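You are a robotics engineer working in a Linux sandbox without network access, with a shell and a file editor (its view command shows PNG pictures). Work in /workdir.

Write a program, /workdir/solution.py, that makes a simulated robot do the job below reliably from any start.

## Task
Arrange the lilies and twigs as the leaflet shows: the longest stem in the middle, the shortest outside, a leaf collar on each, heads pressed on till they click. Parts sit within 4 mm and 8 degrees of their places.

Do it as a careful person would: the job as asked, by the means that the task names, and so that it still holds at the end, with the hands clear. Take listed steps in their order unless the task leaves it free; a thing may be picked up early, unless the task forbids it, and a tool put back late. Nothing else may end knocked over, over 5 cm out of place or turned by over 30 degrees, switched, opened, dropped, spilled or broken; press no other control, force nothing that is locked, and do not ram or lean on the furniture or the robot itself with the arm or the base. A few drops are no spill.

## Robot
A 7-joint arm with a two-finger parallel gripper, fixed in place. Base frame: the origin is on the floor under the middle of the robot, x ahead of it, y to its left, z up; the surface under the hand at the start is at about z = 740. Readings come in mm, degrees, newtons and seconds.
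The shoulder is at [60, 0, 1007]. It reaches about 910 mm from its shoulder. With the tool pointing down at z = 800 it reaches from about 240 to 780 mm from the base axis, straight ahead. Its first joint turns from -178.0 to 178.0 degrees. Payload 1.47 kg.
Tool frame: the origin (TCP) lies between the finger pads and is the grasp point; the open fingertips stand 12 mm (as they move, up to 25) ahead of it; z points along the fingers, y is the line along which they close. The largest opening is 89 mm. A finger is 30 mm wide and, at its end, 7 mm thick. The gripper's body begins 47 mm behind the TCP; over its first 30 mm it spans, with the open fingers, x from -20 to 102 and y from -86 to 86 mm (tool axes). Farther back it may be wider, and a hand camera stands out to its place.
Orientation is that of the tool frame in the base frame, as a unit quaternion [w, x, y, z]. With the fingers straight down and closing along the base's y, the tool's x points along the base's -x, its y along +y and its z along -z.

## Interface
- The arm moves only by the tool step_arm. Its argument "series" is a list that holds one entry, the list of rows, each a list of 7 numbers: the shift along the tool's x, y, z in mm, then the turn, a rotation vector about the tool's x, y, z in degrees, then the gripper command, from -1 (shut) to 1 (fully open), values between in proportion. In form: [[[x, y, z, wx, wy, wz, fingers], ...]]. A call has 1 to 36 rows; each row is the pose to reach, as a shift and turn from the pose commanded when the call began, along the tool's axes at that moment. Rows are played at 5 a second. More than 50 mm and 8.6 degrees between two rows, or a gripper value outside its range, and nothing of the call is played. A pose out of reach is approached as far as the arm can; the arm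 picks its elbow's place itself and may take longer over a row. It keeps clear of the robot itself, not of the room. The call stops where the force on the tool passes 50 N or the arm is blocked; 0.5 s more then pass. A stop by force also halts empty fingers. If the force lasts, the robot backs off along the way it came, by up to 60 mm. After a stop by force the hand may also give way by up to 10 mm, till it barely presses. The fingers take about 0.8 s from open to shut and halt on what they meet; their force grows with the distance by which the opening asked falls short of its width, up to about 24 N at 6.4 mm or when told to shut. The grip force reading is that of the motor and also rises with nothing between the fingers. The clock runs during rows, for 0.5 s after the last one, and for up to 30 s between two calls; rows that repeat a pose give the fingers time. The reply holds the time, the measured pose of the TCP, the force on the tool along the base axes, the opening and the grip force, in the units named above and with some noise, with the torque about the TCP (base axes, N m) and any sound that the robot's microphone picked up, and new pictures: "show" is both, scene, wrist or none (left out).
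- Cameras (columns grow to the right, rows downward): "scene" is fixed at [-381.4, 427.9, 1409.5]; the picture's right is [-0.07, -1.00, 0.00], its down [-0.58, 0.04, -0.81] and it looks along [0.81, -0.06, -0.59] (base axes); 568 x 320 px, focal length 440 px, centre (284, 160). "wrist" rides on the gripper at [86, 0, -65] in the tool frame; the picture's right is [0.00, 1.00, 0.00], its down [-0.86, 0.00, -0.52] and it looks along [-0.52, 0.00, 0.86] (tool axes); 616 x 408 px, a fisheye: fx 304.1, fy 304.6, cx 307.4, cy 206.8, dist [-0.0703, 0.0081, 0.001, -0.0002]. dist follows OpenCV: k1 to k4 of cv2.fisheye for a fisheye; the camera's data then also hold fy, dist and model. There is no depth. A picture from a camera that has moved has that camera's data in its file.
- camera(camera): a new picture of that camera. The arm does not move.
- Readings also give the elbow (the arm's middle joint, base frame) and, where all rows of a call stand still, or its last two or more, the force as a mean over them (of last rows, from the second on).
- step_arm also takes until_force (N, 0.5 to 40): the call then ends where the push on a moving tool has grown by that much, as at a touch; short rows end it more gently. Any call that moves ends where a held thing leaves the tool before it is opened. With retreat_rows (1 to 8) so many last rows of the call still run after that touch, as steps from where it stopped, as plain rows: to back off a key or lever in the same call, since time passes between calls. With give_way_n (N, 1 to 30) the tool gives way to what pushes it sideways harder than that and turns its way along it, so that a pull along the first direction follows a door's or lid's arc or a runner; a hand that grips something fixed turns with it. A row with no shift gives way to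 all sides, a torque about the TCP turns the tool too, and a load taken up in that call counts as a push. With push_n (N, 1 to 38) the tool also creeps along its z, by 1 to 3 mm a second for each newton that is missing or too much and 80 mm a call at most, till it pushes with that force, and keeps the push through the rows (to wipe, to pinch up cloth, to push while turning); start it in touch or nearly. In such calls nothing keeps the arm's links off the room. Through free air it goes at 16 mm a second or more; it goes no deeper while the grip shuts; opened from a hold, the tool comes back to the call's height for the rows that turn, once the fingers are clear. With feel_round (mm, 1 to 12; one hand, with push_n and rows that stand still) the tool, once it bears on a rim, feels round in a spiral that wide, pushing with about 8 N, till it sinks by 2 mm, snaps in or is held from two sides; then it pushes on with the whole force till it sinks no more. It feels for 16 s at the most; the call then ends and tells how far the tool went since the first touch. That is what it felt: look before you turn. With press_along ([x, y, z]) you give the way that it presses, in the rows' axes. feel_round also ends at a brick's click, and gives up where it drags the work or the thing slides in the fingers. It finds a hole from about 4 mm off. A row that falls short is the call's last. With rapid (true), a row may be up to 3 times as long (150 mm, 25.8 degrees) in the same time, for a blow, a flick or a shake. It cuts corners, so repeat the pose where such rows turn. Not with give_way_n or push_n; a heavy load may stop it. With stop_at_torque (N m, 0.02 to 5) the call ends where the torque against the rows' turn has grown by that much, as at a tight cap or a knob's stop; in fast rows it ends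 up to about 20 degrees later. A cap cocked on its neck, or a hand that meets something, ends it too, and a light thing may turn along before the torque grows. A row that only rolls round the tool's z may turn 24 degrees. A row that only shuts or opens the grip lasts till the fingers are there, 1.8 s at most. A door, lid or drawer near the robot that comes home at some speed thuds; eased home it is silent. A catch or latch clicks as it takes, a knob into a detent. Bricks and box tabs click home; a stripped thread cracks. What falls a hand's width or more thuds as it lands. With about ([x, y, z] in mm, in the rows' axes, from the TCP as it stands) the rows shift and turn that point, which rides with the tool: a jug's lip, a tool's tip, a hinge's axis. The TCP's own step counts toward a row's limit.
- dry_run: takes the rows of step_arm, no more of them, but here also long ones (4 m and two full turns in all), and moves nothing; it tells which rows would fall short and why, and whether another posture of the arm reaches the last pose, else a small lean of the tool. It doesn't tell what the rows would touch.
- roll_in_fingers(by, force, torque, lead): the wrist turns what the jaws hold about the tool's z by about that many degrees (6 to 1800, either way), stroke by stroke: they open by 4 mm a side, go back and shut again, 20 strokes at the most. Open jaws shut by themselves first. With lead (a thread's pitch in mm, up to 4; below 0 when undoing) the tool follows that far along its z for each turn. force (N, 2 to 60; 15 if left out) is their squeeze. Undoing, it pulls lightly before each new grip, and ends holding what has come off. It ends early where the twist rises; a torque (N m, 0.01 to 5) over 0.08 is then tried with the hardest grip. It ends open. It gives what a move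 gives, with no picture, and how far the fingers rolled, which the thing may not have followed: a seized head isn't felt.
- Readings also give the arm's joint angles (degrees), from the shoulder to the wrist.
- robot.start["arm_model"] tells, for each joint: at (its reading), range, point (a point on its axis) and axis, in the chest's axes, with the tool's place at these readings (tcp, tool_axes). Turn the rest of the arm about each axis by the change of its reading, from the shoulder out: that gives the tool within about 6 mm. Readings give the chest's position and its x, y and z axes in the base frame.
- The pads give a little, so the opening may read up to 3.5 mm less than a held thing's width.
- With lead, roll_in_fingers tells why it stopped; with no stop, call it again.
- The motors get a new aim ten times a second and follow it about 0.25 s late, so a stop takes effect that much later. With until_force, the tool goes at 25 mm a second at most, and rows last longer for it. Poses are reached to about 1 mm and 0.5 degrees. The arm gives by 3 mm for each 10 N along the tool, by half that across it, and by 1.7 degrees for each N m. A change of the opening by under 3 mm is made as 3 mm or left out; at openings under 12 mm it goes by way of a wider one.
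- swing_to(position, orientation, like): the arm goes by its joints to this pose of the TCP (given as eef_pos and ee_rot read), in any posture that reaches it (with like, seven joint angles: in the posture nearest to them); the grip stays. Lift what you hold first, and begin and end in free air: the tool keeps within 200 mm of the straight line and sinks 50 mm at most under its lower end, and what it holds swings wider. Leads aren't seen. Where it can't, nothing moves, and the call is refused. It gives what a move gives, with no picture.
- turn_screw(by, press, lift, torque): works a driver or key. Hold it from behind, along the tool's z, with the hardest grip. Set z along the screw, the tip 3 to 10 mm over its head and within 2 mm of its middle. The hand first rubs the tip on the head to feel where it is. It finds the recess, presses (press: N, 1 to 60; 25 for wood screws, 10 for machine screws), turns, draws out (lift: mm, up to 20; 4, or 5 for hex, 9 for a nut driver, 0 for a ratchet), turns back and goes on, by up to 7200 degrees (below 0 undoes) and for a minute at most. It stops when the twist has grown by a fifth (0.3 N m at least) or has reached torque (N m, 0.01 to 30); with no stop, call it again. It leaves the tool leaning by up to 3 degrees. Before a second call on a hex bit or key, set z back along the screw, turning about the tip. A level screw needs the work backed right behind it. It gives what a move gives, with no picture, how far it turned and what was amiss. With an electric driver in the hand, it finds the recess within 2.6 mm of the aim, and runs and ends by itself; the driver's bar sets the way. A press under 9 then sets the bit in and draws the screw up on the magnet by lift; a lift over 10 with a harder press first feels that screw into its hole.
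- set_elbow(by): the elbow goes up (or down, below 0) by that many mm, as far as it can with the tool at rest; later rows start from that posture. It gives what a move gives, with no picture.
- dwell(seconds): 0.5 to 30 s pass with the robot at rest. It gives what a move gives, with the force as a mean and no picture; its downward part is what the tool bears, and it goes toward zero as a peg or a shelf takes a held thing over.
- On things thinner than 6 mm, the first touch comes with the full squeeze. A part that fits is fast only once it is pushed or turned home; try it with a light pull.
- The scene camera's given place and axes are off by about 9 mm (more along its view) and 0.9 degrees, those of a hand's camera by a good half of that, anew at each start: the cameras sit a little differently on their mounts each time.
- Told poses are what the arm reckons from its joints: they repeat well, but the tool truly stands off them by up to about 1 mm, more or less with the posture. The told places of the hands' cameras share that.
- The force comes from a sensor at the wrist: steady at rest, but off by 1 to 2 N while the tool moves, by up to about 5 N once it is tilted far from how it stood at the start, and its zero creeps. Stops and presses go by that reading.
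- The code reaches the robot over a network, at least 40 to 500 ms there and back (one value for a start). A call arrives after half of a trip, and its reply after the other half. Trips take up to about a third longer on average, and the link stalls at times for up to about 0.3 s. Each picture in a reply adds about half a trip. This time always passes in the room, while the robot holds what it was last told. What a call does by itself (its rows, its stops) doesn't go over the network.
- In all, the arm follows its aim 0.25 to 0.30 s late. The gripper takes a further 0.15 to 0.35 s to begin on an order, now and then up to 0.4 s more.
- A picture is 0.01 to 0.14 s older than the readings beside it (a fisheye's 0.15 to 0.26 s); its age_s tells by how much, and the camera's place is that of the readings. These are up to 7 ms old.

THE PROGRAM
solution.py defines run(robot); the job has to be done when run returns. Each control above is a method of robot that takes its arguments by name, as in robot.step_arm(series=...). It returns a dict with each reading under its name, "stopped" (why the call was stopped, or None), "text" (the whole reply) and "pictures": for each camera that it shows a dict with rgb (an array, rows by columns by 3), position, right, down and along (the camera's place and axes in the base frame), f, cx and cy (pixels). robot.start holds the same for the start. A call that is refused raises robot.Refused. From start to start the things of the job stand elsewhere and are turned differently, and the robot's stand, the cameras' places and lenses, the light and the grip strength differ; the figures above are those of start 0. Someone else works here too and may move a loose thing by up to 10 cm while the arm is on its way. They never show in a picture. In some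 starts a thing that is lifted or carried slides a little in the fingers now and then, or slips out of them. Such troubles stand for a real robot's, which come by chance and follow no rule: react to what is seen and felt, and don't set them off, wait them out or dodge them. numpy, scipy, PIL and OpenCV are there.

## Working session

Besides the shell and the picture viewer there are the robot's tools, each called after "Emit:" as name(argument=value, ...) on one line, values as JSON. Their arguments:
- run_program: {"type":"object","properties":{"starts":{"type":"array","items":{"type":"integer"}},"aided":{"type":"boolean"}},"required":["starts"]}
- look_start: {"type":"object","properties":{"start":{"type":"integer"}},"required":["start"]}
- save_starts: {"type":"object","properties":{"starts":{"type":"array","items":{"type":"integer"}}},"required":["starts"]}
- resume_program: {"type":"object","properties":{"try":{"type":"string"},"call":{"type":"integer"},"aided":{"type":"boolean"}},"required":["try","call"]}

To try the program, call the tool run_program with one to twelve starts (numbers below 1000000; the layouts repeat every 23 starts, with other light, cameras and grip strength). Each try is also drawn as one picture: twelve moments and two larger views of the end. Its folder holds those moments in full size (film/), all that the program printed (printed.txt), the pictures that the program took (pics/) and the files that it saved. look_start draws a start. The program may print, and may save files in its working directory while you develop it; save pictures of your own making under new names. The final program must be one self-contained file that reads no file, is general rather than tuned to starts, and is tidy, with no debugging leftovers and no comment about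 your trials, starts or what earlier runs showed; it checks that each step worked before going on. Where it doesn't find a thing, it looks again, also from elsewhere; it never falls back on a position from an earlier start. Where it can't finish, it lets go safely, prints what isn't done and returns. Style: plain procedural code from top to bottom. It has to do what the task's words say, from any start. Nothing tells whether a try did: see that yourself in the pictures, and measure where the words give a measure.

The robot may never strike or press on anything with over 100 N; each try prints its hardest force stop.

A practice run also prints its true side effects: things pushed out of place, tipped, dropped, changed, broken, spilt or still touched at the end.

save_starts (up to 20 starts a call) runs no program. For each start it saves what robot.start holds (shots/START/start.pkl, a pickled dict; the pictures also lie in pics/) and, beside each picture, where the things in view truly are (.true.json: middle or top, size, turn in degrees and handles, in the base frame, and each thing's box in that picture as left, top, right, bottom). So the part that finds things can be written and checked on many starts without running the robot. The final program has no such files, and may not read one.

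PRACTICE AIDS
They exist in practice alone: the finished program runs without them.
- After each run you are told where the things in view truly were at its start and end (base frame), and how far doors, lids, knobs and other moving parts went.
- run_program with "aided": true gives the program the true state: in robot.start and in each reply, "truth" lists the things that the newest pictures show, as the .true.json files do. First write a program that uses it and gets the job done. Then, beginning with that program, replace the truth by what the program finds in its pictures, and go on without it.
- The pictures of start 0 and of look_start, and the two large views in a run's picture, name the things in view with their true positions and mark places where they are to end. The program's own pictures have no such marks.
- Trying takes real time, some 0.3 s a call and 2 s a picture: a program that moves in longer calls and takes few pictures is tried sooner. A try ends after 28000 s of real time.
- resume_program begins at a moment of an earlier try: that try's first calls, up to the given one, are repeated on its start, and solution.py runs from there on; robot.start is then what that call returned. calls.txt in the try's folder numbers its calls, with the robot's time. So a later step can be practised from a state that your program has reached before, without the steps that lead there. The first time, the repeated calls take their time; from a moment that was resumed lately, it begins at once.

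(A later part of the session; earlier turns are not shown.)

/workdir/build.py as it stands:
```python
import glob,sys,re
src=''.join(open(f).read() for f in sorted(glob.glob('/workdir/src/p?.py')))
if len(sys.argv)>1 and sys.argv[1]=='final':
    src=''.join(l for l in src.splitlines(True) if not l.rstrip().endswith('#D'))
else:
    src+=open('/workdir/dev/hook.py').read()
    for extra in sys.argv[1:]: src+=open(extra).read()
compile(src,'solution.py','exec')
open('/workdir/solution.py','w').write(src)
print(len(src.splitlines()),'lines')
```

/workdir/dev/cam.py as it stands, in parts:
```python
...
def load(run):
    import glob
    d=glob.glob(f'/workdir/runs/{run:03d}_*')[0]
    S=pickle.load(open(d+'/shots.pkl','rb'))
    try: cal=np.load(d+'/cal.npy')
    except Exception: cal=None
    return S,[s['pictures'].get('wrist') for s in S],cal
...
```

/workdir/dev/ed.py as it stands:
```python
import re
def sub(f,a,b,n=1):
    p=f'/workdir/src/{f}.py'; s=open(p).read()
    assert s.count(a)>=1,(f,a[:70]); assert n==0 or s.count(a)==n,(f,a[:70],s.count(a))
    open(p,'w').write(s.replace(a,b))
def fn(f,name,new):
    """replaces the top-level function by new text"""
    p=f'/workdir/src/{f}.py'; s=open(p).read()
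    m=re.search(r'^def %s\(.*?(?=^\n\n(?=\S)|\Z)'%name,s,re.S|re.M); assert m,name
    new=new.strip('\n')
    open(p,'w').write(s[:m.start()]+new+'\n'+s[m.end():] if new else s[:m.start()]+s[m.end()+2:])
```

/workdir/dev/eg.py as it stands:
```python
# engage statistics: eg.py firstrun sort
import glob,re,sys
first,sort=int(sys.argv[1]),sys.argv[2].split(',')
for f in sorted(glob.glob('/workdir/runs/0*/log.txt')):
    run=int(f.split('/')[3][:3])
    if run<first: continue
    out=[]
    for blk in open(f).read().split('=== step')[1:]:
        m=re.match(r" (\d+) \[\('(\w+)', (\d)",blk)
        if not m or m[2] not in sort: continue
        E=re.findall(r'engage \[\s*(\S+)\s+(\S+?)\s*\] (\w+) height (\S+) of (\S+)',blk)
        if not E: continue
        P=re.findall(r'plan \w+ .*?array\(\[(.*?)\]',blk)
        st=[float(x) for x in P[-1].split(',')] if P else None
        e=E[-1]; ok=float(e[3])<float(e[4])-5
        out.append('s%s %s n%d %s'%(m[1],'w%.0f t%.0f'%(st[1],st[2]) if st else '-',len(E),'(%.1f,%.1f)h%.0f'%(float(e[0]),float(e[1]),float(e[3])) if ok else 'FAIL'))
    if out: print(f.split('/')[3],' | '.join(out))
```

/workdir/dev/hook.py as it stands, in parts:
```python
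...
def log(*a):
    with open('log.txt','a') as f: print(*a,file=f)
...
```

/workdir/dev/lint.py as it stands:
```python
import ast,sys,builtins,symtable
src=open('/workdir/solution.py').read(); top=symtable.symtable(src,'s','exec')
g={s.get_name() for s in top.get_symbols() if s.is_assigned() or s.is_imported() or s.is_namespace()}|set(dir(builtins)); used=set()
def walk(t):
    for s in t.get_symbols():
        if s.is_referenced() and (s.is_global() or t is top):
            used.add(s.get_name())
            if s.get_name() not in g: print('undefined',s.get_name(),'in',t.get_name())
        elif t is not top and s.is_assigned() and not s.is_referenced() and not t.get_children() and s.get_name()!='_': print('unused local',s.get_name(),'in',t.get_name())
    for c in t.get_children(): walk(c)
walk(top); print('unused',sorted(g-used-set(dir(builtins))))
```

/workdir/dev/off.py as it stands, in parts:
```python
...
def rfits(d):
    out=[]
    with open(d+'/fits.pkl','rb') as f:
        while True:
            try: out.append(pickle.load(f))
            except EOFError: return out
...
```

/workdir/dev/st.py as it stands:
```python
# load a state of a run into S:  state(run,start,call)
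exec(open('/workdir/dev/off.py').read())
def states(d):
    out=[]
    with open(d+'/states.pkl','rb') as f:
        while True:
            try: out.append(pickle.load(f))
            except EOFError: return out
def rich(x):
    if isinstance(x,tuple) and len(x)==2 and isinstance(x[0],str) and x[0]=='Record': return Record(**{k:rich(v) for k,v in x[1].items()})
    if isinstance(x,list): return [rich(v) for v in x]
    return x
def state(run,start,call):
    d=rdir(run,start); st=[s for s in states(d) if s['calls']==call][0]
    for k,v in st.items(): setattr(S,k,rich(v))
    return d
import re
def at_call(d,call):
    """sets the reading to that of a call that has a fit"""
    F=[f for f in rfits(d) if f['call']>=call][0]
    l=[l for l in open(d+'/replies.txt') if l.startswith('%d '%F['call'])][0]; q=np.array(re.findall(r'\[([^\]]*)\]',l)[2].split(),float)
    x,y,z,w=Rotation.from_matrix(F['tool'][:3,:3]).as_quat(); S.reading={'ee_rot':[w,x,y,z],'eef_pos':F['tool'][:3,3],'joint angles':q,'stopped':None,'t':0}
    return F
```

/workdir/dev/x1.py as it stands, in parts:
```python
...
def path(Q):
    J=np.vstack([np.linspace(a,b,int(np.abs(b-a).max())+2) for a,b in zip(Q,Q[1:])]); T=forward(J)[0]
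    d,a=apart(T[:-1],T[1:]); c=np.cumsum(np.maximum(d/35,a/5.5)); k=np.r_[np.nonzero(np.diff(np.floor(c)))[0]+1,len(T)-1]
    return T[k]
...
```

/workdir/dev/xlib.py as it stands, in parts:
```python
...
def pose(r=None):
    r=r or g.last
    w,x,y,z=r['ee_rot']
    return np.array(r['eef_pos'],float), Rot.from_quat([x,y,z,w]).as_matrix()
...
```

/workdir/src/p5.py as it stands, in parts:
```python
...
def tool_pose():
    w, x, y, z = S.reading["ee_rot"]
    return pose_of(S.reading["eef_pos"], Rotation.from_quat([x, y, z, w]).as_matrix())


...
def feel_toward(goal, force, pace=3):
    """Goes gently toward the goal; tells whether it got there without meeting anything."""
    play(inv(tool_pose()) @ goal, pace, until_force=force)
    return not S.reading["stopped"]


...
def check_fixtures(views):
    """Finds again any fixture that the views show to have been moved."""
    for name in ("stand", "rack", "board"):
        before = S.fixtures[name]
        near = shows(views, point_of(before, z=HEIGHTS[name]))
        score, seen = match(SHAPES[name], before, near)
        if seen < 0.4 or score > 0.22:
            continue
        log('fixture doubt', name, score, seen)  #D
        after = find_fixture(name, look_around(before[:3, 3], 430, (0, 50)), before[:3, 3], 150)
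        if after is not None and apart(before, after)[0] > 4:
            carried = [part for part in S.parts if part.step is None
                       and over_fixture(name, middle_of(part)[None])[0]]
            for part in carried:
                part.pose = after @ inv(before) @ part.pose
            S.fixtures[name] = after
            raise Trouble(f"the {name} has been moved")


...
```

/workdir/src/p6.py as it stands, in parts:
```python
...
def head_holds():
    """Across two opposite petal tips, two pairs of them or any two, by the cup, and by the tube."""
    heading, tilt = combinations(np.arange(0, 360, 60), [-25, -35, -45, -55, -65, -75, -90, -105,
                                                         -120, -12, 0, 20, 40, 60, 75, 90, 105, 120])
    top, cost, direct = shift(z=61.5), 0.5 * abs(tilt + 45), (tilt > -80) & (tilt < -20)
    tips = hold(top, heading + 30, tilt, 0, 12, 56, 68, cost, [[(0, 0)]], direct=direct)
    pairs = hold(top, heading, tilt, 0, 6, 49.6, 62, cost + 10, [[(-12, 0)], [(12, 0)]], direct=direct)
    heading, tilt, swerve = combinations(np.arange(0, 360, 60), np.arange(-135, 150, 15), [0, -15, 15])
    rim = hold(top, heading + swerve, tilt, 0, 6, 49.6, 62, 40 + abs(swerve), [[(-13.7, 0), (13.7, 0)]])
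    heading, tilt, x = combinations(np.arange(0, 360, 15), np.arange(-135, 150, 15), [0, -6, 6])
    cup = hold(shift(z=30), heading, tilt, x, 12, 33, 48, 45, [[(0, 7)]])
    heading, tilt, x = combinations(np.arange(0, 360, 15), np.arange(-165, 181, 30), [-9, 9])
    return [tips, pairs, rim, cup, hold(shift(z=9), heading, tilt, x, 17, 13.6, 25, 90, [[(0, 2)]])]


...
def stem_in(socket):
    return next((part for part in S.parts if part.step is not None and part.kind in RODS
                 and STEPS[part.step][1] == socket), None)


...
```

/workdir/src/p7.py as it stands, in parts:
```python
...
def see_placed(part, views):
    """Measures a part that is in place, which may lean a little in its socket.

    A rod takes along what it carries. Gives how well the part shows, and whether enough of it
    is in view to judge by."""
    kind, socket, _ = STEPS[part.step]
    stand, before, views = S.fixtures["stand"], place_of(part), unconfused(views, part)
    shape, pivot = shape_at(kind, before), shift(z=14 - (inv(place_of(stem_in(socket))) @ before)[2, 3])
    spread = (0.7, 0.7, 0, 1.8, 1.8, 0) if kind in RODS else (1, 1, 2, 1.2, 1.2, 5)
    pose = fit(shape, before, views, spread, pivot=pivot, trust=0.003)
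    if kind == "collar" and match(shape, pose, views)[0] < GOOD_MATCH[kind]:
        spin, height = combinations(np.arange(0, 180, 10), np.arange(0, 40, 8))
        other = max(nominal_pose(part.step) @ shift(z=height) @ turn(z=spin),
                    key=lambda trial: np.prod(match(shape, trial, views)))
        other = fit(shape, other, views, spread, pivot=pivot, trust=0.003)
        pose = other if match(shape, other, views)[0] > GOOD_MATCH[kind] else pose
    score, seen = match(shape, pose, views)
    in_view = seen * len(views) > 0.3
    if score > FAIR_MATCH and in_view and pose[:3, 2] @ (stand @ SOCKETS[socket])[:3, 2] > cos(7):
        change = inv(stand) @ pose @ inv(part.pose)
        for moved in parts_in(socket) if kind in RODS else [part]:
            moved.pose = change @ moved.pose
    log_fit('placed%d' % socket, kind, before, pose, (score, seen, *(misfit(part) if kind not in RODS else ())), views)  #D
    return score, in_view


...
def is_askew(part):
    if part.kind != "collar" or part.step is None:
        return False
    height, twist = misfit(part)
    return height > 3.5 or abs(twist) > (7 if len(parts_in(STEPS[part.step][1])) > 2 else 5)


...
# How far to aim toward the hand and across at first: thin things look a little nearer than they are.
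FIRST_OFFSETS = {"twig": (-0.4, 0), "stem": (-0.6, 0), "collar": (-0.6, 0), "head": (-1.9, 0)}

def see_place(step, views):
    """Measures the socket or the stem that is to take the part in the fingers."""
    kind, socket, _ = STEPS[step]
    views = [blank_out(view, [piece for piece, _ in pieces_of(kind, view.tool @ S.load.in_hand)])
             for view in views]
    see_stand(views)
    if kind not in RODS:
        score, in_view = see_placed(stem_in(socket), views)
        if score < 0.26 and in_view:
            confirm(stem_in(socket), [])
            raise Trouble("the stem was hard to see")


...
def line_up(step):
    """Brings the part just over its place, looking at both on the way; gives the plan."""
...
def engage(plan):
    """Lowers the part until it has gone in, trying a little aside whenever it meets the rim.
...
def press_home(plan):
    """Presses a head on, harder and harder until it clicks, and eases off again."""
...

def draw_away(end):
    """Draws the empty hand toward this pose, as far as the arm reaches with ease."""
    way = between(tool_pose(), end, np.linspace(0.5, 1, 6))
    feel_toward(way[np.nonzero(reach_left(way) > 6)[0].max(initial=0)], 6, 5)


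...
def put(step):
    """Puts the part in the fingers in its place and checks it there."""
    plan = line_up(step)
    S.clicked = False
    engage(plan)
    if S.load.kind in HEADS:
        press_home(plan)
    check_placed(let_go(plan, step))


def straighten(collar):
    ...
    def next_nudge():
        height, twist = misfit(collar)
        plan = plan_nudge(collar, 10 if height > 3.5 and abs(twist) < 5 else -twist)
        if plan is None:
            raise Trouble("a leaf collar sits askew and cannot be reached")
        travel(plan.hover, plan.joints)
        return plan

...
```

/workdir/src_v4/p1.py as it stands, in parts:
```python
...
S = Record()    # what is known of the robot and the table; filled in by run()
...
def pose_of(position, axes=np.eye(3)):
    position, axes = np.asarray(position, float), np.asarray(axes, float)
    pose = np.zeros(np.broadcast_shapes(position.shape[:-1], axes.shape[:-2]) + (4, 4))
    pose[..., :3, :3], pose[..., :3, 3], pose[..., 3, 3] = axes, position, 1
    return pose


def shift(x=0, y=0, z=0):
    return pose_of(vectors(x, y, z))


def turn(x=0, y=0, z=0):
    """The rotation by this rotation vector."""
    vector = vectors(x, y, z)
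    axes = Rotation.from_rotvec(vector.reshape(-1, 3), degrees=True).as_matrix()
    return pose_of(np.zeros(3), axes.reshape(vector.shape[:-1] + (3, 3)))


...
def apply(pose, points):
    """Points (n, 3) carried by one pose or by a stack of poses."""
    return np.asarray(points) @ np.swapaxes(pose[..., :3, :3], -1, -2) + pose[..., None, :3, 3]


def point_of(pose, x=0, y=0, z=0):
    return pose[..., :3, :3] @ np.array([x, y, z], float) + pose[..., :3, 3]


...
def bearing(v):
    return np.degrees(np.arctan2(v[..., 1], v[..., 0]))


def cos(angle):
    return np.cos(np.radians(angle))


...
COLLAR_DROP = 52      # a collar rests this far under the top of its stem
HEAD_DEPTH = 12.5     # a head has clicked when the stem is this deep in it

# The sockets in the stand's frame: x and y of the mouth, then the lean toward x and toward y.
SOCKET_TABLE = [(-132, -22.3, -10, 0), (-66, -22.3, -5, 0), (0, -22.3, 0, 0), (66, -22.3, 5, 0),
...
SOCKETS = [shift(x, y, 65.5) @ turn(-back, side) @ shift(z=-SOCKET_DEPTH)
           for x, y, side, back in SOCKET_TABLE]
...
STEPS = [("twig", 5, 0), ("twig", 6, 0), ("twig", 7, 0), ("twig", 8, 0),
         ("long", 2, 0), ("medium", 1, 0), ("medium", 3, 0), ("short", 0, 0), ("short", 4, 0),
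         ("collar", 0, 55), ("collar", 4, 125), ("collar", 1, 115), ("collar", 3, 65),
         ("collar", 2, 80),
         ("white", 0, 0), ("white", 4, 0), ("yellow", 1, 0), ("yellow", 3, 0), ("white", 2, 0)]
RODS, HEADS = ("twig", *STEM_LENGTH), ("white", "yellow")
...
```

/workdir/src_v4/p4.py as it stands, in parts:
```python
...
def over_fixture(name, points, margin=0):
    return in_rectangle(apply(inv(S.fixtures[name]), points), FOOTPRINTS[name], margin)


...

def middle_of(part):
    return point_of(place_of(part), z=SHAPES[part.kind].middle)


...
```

View /workdir/runs/026_start72/film.png

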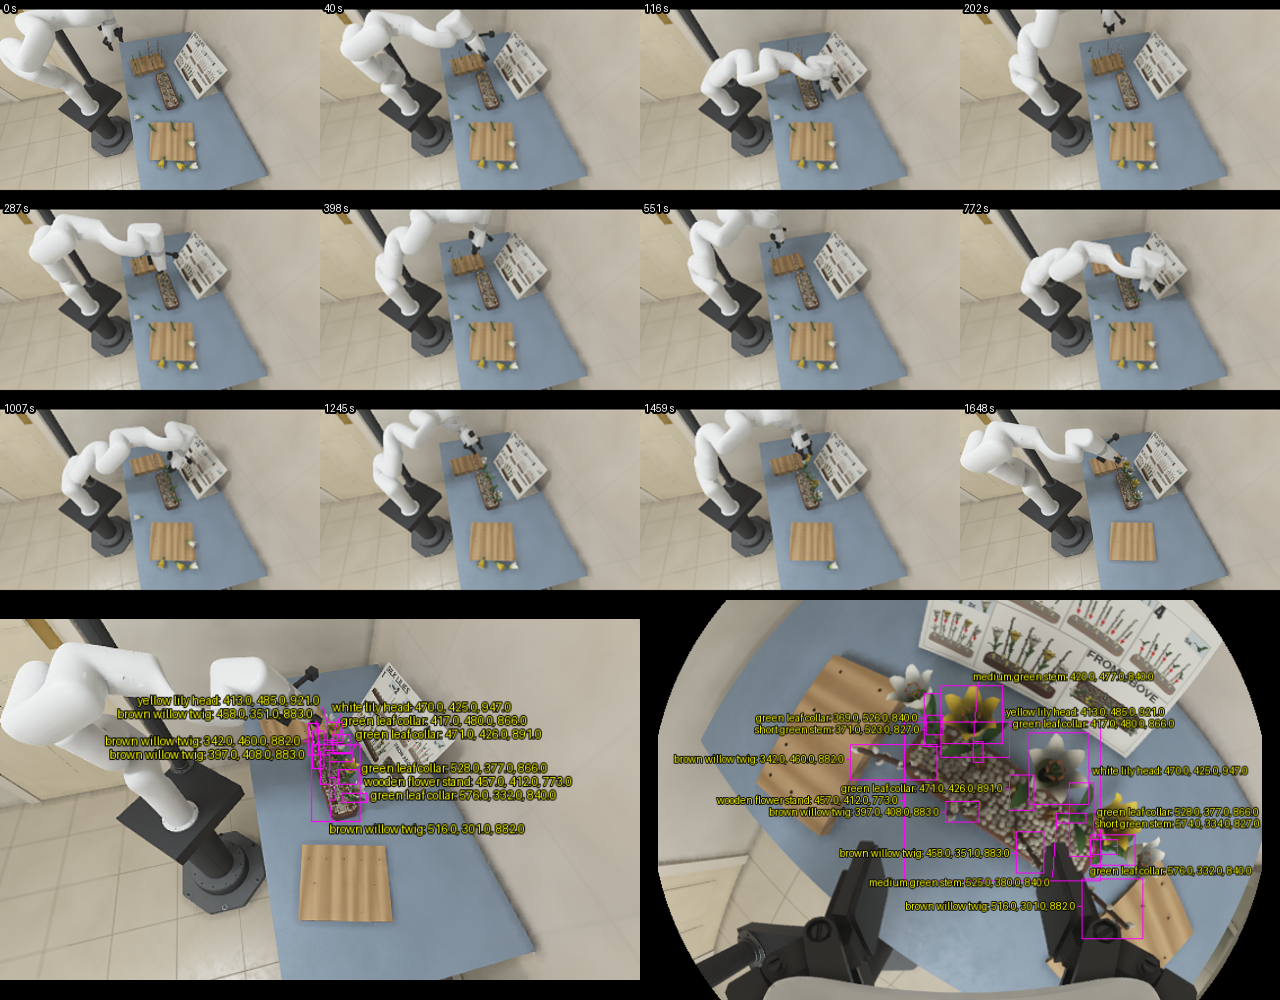

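```bash
cd /workdir && ls start0 start0/pics shots/0 shots/0/pics 2>/dev/null | head -30; python - <<'EOF'
import json,glob
f=sorted(glob.glob('/workdir/shots/0/**/*scene*.true.json',recursive=True))[0]
d=json.load(open(f)); print(type(d), len(d))
items=d if isinstance(d,list) else d.get('things',d)
print(json.dumps(items[:3] if isinstance(items,list) else items)[:900])
keys=set()
for t in items: keys|=set(t)
print(keys)
EOF
W=170 ./lg 26 71 16 16 | grep -v stand | head -24; sed -n '551,557p' runs/026_start71/replies.txt | cut -c1-130
```

```text
shots/0:
pics
start.pkl

shots/0/pics:
000_scene.json
000_scene.png
000_scene.true.json
000_wrist.json
000_wrist.png
000_wrist.true.json

start0:
pics

start0/pics:
000_scene.json
000_scene.png
000_wrist.json
000_wrist.png
<class 'dict'> 2
[{"name": "wooden flower stand", "centre": [419.0, 328.0, 773.0], "size": [330.0, 105.0, 67.0], "yaw": -60.0, "tilt": 0, "foot_top_z": [740.0, 807.0], "box": [235, 145, 366, 227]}, {"name": "short green stem", "centre": [129.0, 522.0, 796.0], "size": [11.0, 11.0, 100.0], "yaw": -39.0, "tilt": 0, "foot_top_z": [746.0, 846.0], "box": [208, 257, 216, 286]}, {"name": "green leaf collar", "centre": [335.0, 141.0, 755.0], "size": [84.0, 15.0, 31.0], "yaw": -64.0, "tilt": 0, "foot_top_z": [740.0, 771.0], "box": [378, 191, 407, 210]}]
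{'tilt', 'box', 'size', 'name', 'foot_top_z', 'centre', 'yaw'}
=== step 16 [('yellow', 1, 0)] call 536 t 1361 real 941
plan yellow [751.4 -161.2 753. ] n 6 (([61.5, 56. , -45. , 0. , 0. ]), '23+9', ([1.2, 34.1, -7.5, 100.4, -37.1, 30.2, 77.6]))
plan yellow [-42. 601.2 753.5] n 5 (([61.5, 56. , -45. , 0. , 0. ]), '24+9', ([94. , 20.2, -4.3, 119.4, 49.5, 32.3, -94.3]))
 fit part yellow #544 p187 d [-0.7 0.5 0.1 -0.3 0.8 -1.7] score 0.81 ERR [-0.8 -0.3 -1. ] tilt 76/73 yaw -166/64.0
plan yellow [751.1 -161.4 753.6] n 6 (([61.5, 56. , -45. , 0. , 0. ]), '26+9', ([-2.7, 32.9, -3.7, 102.2, -42.1, 28.3, 81.4]))
 fit part yellow #547 p188 d [-0.4 0.2 0.3 0.2 0.4 -0.3] score 0.83 ERR [-1. -0.1 -0.8] tilt 76/73 yaw -166/64.0
plan yellow [750.9 -161.2 753.9] n 6 (([61.5, 56. , -45. , 0. , 0. ]), '25+9', ([0.5, 32.8, -7.5, 103.1, -40.2, 26.7, 81. ]))
gap 56.0 56 [-0.1 -0.5 0. -0.2 0.1 -0. ]
 call 555 stopped in row 9: the held thing left the tool; the commanded pose is now the measured one ['heard: thud']
TROUBLE the yellow head slipped out of the fingers 
=== step 16 [('yellow', 1, 0)] call 555 t 1406 real 962
 found yellow False [738.1 280.5 758. ] 0.75 [0.2 1. 0.2]
plan yellow [-42. 601.2 753.5] n 5 (([61.5, 56. , -45. , 0. , 0. ]), '24+22', ([94. , 20.2, -4.3, 119.4, 49.5, 32.3, -94.3]))
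plan yellow [735.4 263. 752.8] n 0 None
 fit part yellow #563 p192 d [-0.7 2.5 1. 1.4 1.9 -3.1] score 0.78 ERR [-0.3 0.2 -0.2] tilt 76/73 yaw 28/-102.0
plan yellow [-40.4 602.1 754.4] n 5 (([61.5, 56. , -45. , 0. , 0. ]), '31+9', ([92.2, 21.3, -4.6, 118. , 53. , 35.8, -96.4]))
 fit part yellow #566 p193 d [0.3 0. -0. -0. 0.1 -0.1] score 0.79 ERR [-0.1 0.3 -0.5] tilt 76/73 yaw 28/-102.0
plan yellow [-40.3 602.2 754.1] n 5 (([61.5, 56. , -45. , 0. , 0. ]), '25+9', ([92.1, 21.4, -4.6, 117.9, 53.1, 36. , -96.4]))
gap 56.0 56 [0.5 0.5 -0.6 0.1 -0. 0. ]
 fit load yellow #576 p195 d [0.1 -0.7 -1.4 -0.1 2. -1. ] score 0.76 0.74 ERR [1.3 0.3 -1.2] tilt 6/5 yaw -18/-74.0
 fit placed1 medium #576 p195 d [2.4 1. 0. -0. -2.1 -0. ] score 0.87 0.13 ERR [0.5 -0.6 -0. ] tilt 5/8 yaw -17/-86.0
 fit load yellow #579 p197 d [1.1 -0.1 0.3 0. 0.7 0.9] score 0.79 0.80 ERR [1. 0.5 -1.3] tilt 7/6 yaw -16/-74.0
 fit placed1 medium #579 p197 d [2.1 0.5 0. -0. -1.8 0. ] score 0.87 0.22 ERR [0.1 0.5 -0. ] tilt 5/8 yaw -16/-86.0
engage [-1.3 0. ] False height 11.2 of 12.5 [-0.6, 0.6, 2.4]
550 1393.2 [728.1, -132.4, 771.7] [-0.4, 0.3, 1.9] 56.0 28.1 [ 11.  46. -23.  97. -19.  18.  68.] None []
551 1396.1 [727.9, -132.5, 826.5] [-0.7, 0.4, 1.7] 56.0 27.8 [ 11.  40. -23.  98. -19.  23.  65.] None []
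552 1398.7 [710.9, -113.2, 869.8] [0.0, 0.4, 1.5] 56.0 28.0 [ 14.  32. -22. 102. -22.  27.  67.] None []
553 1399.9 [711.0, -114.3, 959.5] [-0.7, 0.3, 1.7] 56.0 28.3 [ 13.  24. -21.  98. -20.  38.  61.] None []
554 1404.1 [725.2, 143.2, 1001.9] [-0.4, 0.8, 1.7] 56.0 28.0 [ 25.  34.  -3.  71. -34.  68. -12.] None []
555 1406.5 [679.1, 263.5, 1031.4] [-0.4, 0.7, 2.2] 29.6 2.3 [ 34.  40.   4.  58. -41.  84. -53.] stopped in row 9: the held thing 
556 1409.2 [662.9, 285.3, 1067.1] [-0.4, 0.7, 1.7] 0.0 19.9 [ 37.  42.   3.  49. -40.  91. -55.] None []
```

```bash
cd /workdir && W=170 ./lg 26 44 0 0 | grep -v stand | head -16; W=170 ./lg 26 64 11 12 | grep -v "stand\|^plan" | head -26; sed -n '562,566p' runs/026_start72/replies.txt | cut -c1-170; python dev/eg.py 26 white,yellow; for r in runs/026*; do grep -h "^press" $r/log.txt 2>/dev/null| cut -c7-60 | sed 's/height //; s/True/T/g; s/False/F/g' | tr '\n' '|'; echo; done | cut -c1-600
```

```text
=== step 0 [('twig', 5, 0)] call 28 t 79 real 114
plan white [324.1 297.4 756.5] n 19 (([61.5, 49.6, 45. , 0. , 4. ]), '91+27', ([26.9, -3. , -6.9, 147.4, 54. , 49.1, -14.4]))
 fit part white #33 p16 d [1.6 -1.9 2.5 -1.4 1.7 -0.7] score 0.61 ERR [2. -3.4 1.3] tilt 70/72 yaw -81/-85.0
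plan white [325.7 294.2 755.8] n 17 (([61.5, 49.6, 45. , 0. , 5. ]), '97+27', ([25.5, -1.1, -7.5, 145.3, 52.4, 52.2, -13.8]))
 fit part white #36 p17 d [-2.5 1.3 0.4 0.9 2.6 -0.9] score 0.70 ERR [2.7 -2.4 2.1] tilt 72/72 yaw -86/-85.0
plan white [326.4 295.3 756.6] n 20 (([61.5, 49.6, 45. , 0. , 5. ]), '93+27', ([25. , -0.6, -7.9, 145.3, 53.7, 53.2, -13.2]))
gap 32.0 49.6 [-1.1 -0.3 0.1 0.2 0. 0.2]
TROUBLE the fingers did not close on the white head as planned 
=== step 0 [('twig', 5, 0)] call 40 t 136 real 133
plan white [326.4 295.3 756.6] n 20 (([61.5, 49.6, -45. , 0. , 5. ]), '110+26', ([-75.9, 74. , 87.1, 146. , -48.1, 48.6, -118.5]))
untwist [37.9 1.1 -15.1 86.3 -11.3 107.5 -107.3] [-75.9 -14. 87.1 87. 0. 106. -118.5]
 fit part white #48 p19 d [-0.9 -0.2 -4. 1.6 2.4 -7.3] score 0.78 ERR [1.6 -1.5 1. ] tilt 74/73 yaw -97/-98.0
plan white [322.4 296.2 755.6] n 19 (([61.5, 49.6, 45. , 0. , 4. ]), '139+29', ([23.3, 0.2, -10.4, 149. , 62.8, 54.9, -28. ]))
 fit part white #55 p21 d [-0.4 -0.6 1.5 0.2 1.9 -0.6] score 0.64 ERR [2.4 -3.2 1.2] tilt 75/73 yaw -101/-98.0
plan white [323.2 294.6 755.9] n 23 (([61.5, 49.6, 45. , 0. , 4. ]), '116+29', ([22.5, 0.6, -10.8, 149. , 63.2, 56. , -27.6]))
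 fit part white #58 p22 d [1.1 0.5 -1. 0.3 -0.8 0.3] score 0.67 ERR [1.7 -2.8 0.3] tilt 74/73 yaw -99/-98.0
=== step 11 [('collar', 1, 115)] call 319 t 904 real 596
nudge plan -68.1 24 0 30 90 5 45 lag -46.5 doubt 3.9 cost 66+1
 fit placed4 collar #323 p122 d [0.6 -1. -0.2 0.1 -0.4 -0. ] score 0.91 0.48 -0.00 68.06 ERR [-0.2 0.3 0.2] tilt 12/13 yaw -121/-121.0
nudge plan -68.1 23 0 30 90 5 45 lag -45.9 doubt 3.4 cost 64+1
 fit placed4 collar #330 p124 d [0.7 -0.3 -1.6 0.2 -0.1 5. ] score 0.86 0.49 -1.63 4.94 ERR [0.7 -0.3 -1.4] tilt 12/13 yaw 175/175.0
=== step 11 [('collar', 1, 115)] call 330 t 936 real 618
 fit part collar #336 p126 d [0.4 0.4 1. 0.6 -1.4 0.3] score 0.85 ERR [0.3 0.9 1.6] tilt 0/0 yaw 127/127.0
 fit part collar #341 p128 d [0.2 0.4 -1.4 0.1 -0.8 0.5] score 0.81 ERR [0. 0.7 0.2] tilt 1/0 yaw 128/127.0
 fit part collar #344 p129 d [0.2 -0.2 0.4 0. -0.5 0. ] score 0.80 ERR [0.1 0.8 0.6] tilt 1/0 yaw 128/127.0
gap 15.1 14 [-0.3 -0.1 -0.3 -0.3 -0.1 0. ]
 fit load collar #351 p131 d [1.5 0.8 1.4 -5.4 -4.7 6.7] score 0.51 0.68 ERR [1.1 -0.3 1. ] tilt 7/7 yaw 167/167.0
 fit placed1 medium #351 p131 d [-0.3 -0.4 0. 0. 0.1 0. ] score 0.79 0.65 ERR [-0.1 0.1 0.1] tilt 7/7 yaw -89/-143.0
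 fit load collar #354 p133 d [0. -0.1 0. 0. -0.1 -0.2] score 0.72 0.74 ERR [0.1 -0.2 0.9] tilt 7/1 yaw 161/161.0
 fit placed1 medium #354 p133 d [-0.4 -0.3 0. -0.2 0. 0. ] score 0.77 0.58 ERR [-0.2 0.3 0.1] tilt 7/7 yaw -89/-143.0
engage [-0.6 0. ] True height -0.1 of 16.0 [1.1, 0.1, 2.8]
 fit placed1 collar #360 p135 d [0.8 -0. 1.4 -0.2 1. -9.5] score 0.92 0.40 1.44 -9.72 ERR [-0.1 0.6 1.1] tilt 8/8 yaw 151/151.0
 fit placed1 collar #367 p139 d [-0.2 -0.2 -0.7 0. -0. 0. ] score 0.92 0.44 0.72 -9.70 ERR [0.2 0.8 0.4] tilt 8/8 yaw 151/151.0
=== step 12 [('collar', 3, 65)] call 367 t 1033 real 673
nudge plan 9.7 24 180 44 120 5 135 lag 16.7 doubt 2.1 cost 45+2
 fit placed1 collar #371 p141 d [0.1 0.7 -0.3 -0. 0.7 0.2] score 0.86 0.29 0.40 -9.55 ERR [0.2 0.6 0. ] tilt 8/8 yaw 151/151.0
nudge plan 9.6 24 180 44 60 5 90 lag 21.3 doubt 2.5 cost 44+2
 fit placed1 collar #378 p143 d [-0.1 0.5 0.4 0.3 -0. 4.9] score 0.86 0.39 0.81 4.90 ERR [0.1 0.2 0.4] tilt 8/8 yaw 166/165.0
=== step 12 [('collar', 3, 65)] call 378 t 1069 real 699
 fit part collar #382 p145 d [-1. 0.8 1.7 1. -1.5 0.1] score 0.85 ERR [0.3 -0.3 2.3] tilt 0/0 yaw 116/116.0
 fit part collar #385 p146 d [0.1 -0.3 -0.6 -0.4 -0.1 0.1] score 0.82 ERR [0.4 -0.2 1.7] tilt 1/0 yaw 117/116.0
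gap 83.5 83.5 [0.9 0.4 -0.8 0.1 -0.2 -0. ]
561 1421.4 [-40.3, 543.2, 809.9] [0.2, 0.1, 0.7] 67.6 0.1 [111.  20. -15. 132. -38.  -1.  44.] None []
562 1422.9 [-41.0, 545.1, 804.5] [0.1, 0.1, 0.5] 67.6 0.1 [115.  22. -19. 132. -40.  -4.  45.] None []
563 1426.0 [-41.2, 560.7, 778.6] [0.0, 0.3, 0.6] 67.6 0.0 [115.  28. -20. 128. -38.  -6.  46.] stopped in row 13: the arm was blocked (arm near the robot's body); the com
564 1428.5 [-41.3, 538.5, 817.6] [0.2, 0.1, 0.3] 67.6 0.0 [115.  19. -19. 133. -39.  -2.  45.] None []
565 1431.0 [-41.8, 538.0, 817.4] [0.2, 0.1, 0.5] 25.5 0.0 [116.  19. -19. 133. -39.  -2.  45.] None []
026_start44 s14 w56 t-45 n1 (-1.9,0.0)h4 | s15 w56 t-65 n2 (-3.5,0.0)h3 | s16 w56 t-45 n1 (-2.5,0.0)h3 | s17 w50 t-65 n1 (-2.5,0.0)h3 | s18 w56 t-65 n1 (-2.5,0.0)h4
026_start64 s14 w56 t-45 n1 (-1.9,0.0)h3 | s15 w56 t-75 n2 (-3.5,0.0)h2 | s16 w56 t-55 n1 (-2.5,0.0)h2 | s17 w56 t-55 n1 (-2.5,0.0)h2 | s18 w56 t-65 n1 (-2.5,0.0)h3
026_start71 s14 w56 t-35 n1 (-1.9,0.0)h1 | s15 w56 t-75 n3 (-0.3,0.0)h3 | s16 w56 t-45 n2 (-2.9,0.0)h1 | s17 w56 t-75 n2 (-3.5,0.0)h3 | s18 w56 t-45 n1 (-2.5,0.0)h2
026_start72 s14 w56 t-75 n3 (-0.3,0.0)h1 | s15 w56 t-45 n2 (-2.9,0.0)h2 | s16 w56 t-65 n1 (-1.9,0.0)h2 | s17 w56 t-35 n1 (-1.9,0.0)h2 | s18 w56 t-45 n1 (-1.9,0.0)h2
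T T 2.6 [-3.1, -0.3, 15.3]|T T 0.8 [1.8, -4.1, 18.7]|T T 1.0 [-2.1, -1.5, 16.0]|T T 0.4 [1.1, -2.3, 14.3]|T T 2.0 [-0.7, -0.9, 15.2]|
T T 0.3 [-2.0, -3.1, 18.2]|T F 1.7 [1.8, 1.6, 8.9]|T F 1.1 [2.4, 2.4, 12.4]|T T 0.4 [2.6, 2.9, 16.2]|T T 0.2 [-0.5, -1.2, 15.4]|T F 0.8 [1.4, 0.8, 10.1]|T T 0.1 [1.4, 1.3, 12.8]|T T 0.8 [-0.5, -0.6, 12.5]|
T F 0.2 [0.1, -0.3, 11.1]|T F -0.2 [0.3, 0.3, 14.1]|T T -1.5 [1.1, 0.3, 16.8]|T T 0.3 [-3.3, 4.1, 17.9]|T F -0.1 [0.4, 0.1, 14.5]|T T -1.0 [0.6, 0.0, 16.7]|T T 0.2 [-2.9, 3.0, 17.6]|T F 0.9 [-0.7, 0.9, 15.1]|T T -0.0 [-0.8, 0.6, 18.7]|
T F 0.1 [1.6, -1.5, 14.5]|T T -1.3 [2.6, -1.9, 18.3]|T F 1.0 [-2.1, 1.3, 13.8]|T T -0.5 [-2.1, 2.2, 17.2]|T F 0.3 [1.3, -0.2, 13.7]|T T -0.4 [1.4, -0.5, 17.9]|T F 0.3 [-1.1, 0.3, 12.9]|T T -1.0 [-1.1, 0.4, 15.5]|T F 0.9 [0.4, 0.0, 13.8]|T T -0.6 [0.1, 0.3, 16.0]|
```

```bash
cd /workdir && python - <<'EOF'
exec(open('/workdir/dev/ed.py').read())
sub('p1','''HEAD_DEPTH = 12.5     # a head has clicked when the stem is this deep in it
''','''HEAD_DEPTH = 12.5     # a head has clicked when the stem is this deep in it
HEAD_HEIGHT = 61.5
''')
sub('p6','shift(z=61.5)','shift(z=HEAD_HEIGHT)')
sub('p7','''        change = inv(stand) @ pose @ inv(part.pose)
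        for moved in parts_in(socket) if kind in RODS else [part]:
            moved.pose = change @ moved.pose
''','''        carry(parts_in(socket) if kind in RODS else [part], inv(stand) @ pose @ inv(part.pose))
''')
sub('p5','''            carried = [part for part in S.parts if part.step is None
                       and over_fixture(name, middle_of(part)[None])[0]]
            for part in carried:
                part.pose = after @ inv(before) @ part.pose
''','''            carry([part for part in S.parts if part.step is None
                   and over_fixture(name, middle_of(part)[None])[0]], after @ inv(before))
''')
sub('p4','''def middle_of(part):''','''def carry(parts, change):
    for part in parts:
        part.pose = change @ part.pose


def middle_of(part):''')
sub('p7','''def draw_away(end):''','''def stand_upright(socket):
    """Brings the lily whose head is in the fingers onto the axis of its upright socket."""
    top, stem = point_of(tool_pose() @ S.load.in_hand, z=HEAD_HEIGHT), stem_in(socket)
    aside = (point_of(S.fixtures["stand"] @ SOCKETS[socket]) - top) * [1, 1, 0]
    log('upright', aside)  #D
    feel_toward(pose_of(aside) @ tool_pose(), 5, 1.5)
    carry(parts_in(socket), SOCKETS[socket] @ turn(z=bearing(stem.pose[:3, 0])) @ inv(stem.pose))


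def draw_away(end):''')
sub('p7','''    plan = line_up(step)
    S.clicked = False
    engage(plan)
    if S.load.kind in HEADS:
        press_home(plan)
''','''    kind, socket, _ = STEPS[step]
    plan = line_up(step)
    S.clicked = False
    engage(plan)
    if kind in HEADS:
        press_home(plan)
        if SOCKETS[socket][2, 2] > cos(1):
            stand_upright(socket)
''')
sub('p7','(7 if len(parts_in(STEPS[part.step][1])) > 2 else 5)','(6.5 if len(parts_in(STEPS[part.step][1])) > 2 else 4.5)')
sub('p7','if height > 3.5 and abs(twist) < 5 else','if height > 3.5 and abs(twist) < 4.5 else')
sub('p7','"head": (-1.9, 0)','"head": (-2.1, 0)')
EOF
python build.py && python dev/lint.py | grep -v "unused local" | head
cat > dev/chk.py <<'EOF'
# last true state of the stand's parts in an aided run: chk.py run
exec(open('/workdir/dev/st.py').read())
for d in sorted(glob.glob('/workdir/runs/%03d_start*'%int(sys.argv[1]))):
    if not os.path.exists(d+'/fits.pkl'): continue
    last={}; st=None
    for F in rfits(d):
        for t in F['truth'] or []:
            if 'stand' in t['name']: st=t
        if st is None or F['tag']=='load': continue
        T=shift(*st['centre'][:2],740)@turn(z=st['yaw'])
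        for t in F['truth'] or []:
            l=apply(inv(T),[np.array(t['centre'],float)])[0]
            if abs(l[1]+22)>15 or abs(l[0])>175 or l[2]<70 or 'stand' in t['name']: continue
            last[int(round(l[0]/72))+2,t['name'].split()[-1]]=(l,t['yaw']-st['yaw'],t['tilt'])
    out=[]
    for kind,k,a in STEPS:
        if kind=='collar' and (k,'collar') in last: out.append('c%d:%+.0f'%(k,(last[k,'collar'][1]-a+90)%180-90))
        if kind in HEADS and (k,'head') in last: out.append('h%d:%+.0f'%(k,(last[k,'head'][1]-a+30)%60-30))
    h=last.get((2,'head'))
    print(d[-11:],' '.join(out),'centre off %.1f'%norm(h[0][:2]-[0,-22.3]) if h else '')
EOF
python dev/chk.py 26
```

```text
2488 lines
unused ['DEFAULTS', 'log_grasps', 'run', 'stem_shape']
026_start44 c0:+2 c4:+0 c1:-2 c3:+1 c2:-1 h2:-1 centre off 6.7
026_start64 c0:+2 c4:+4 c1:+3 c3:+1 c2:+0 h0:-1 h1:-2 h3:-2 h2:-5 centre off 0.5
026_start71 c0:+0 c4:-4 c1:+2 c3:+0 c2:-1 h0:-7 h4:-10 h1:+1 h3:+3 h2:+1 centre off 1.4
026_start72 c0:+4 c4:+2 c1:+0 c3:-3 c2:+1 h0:-17 h4:+5 h1:+18 h3:-2 h2:+7 centre off 4.0
```

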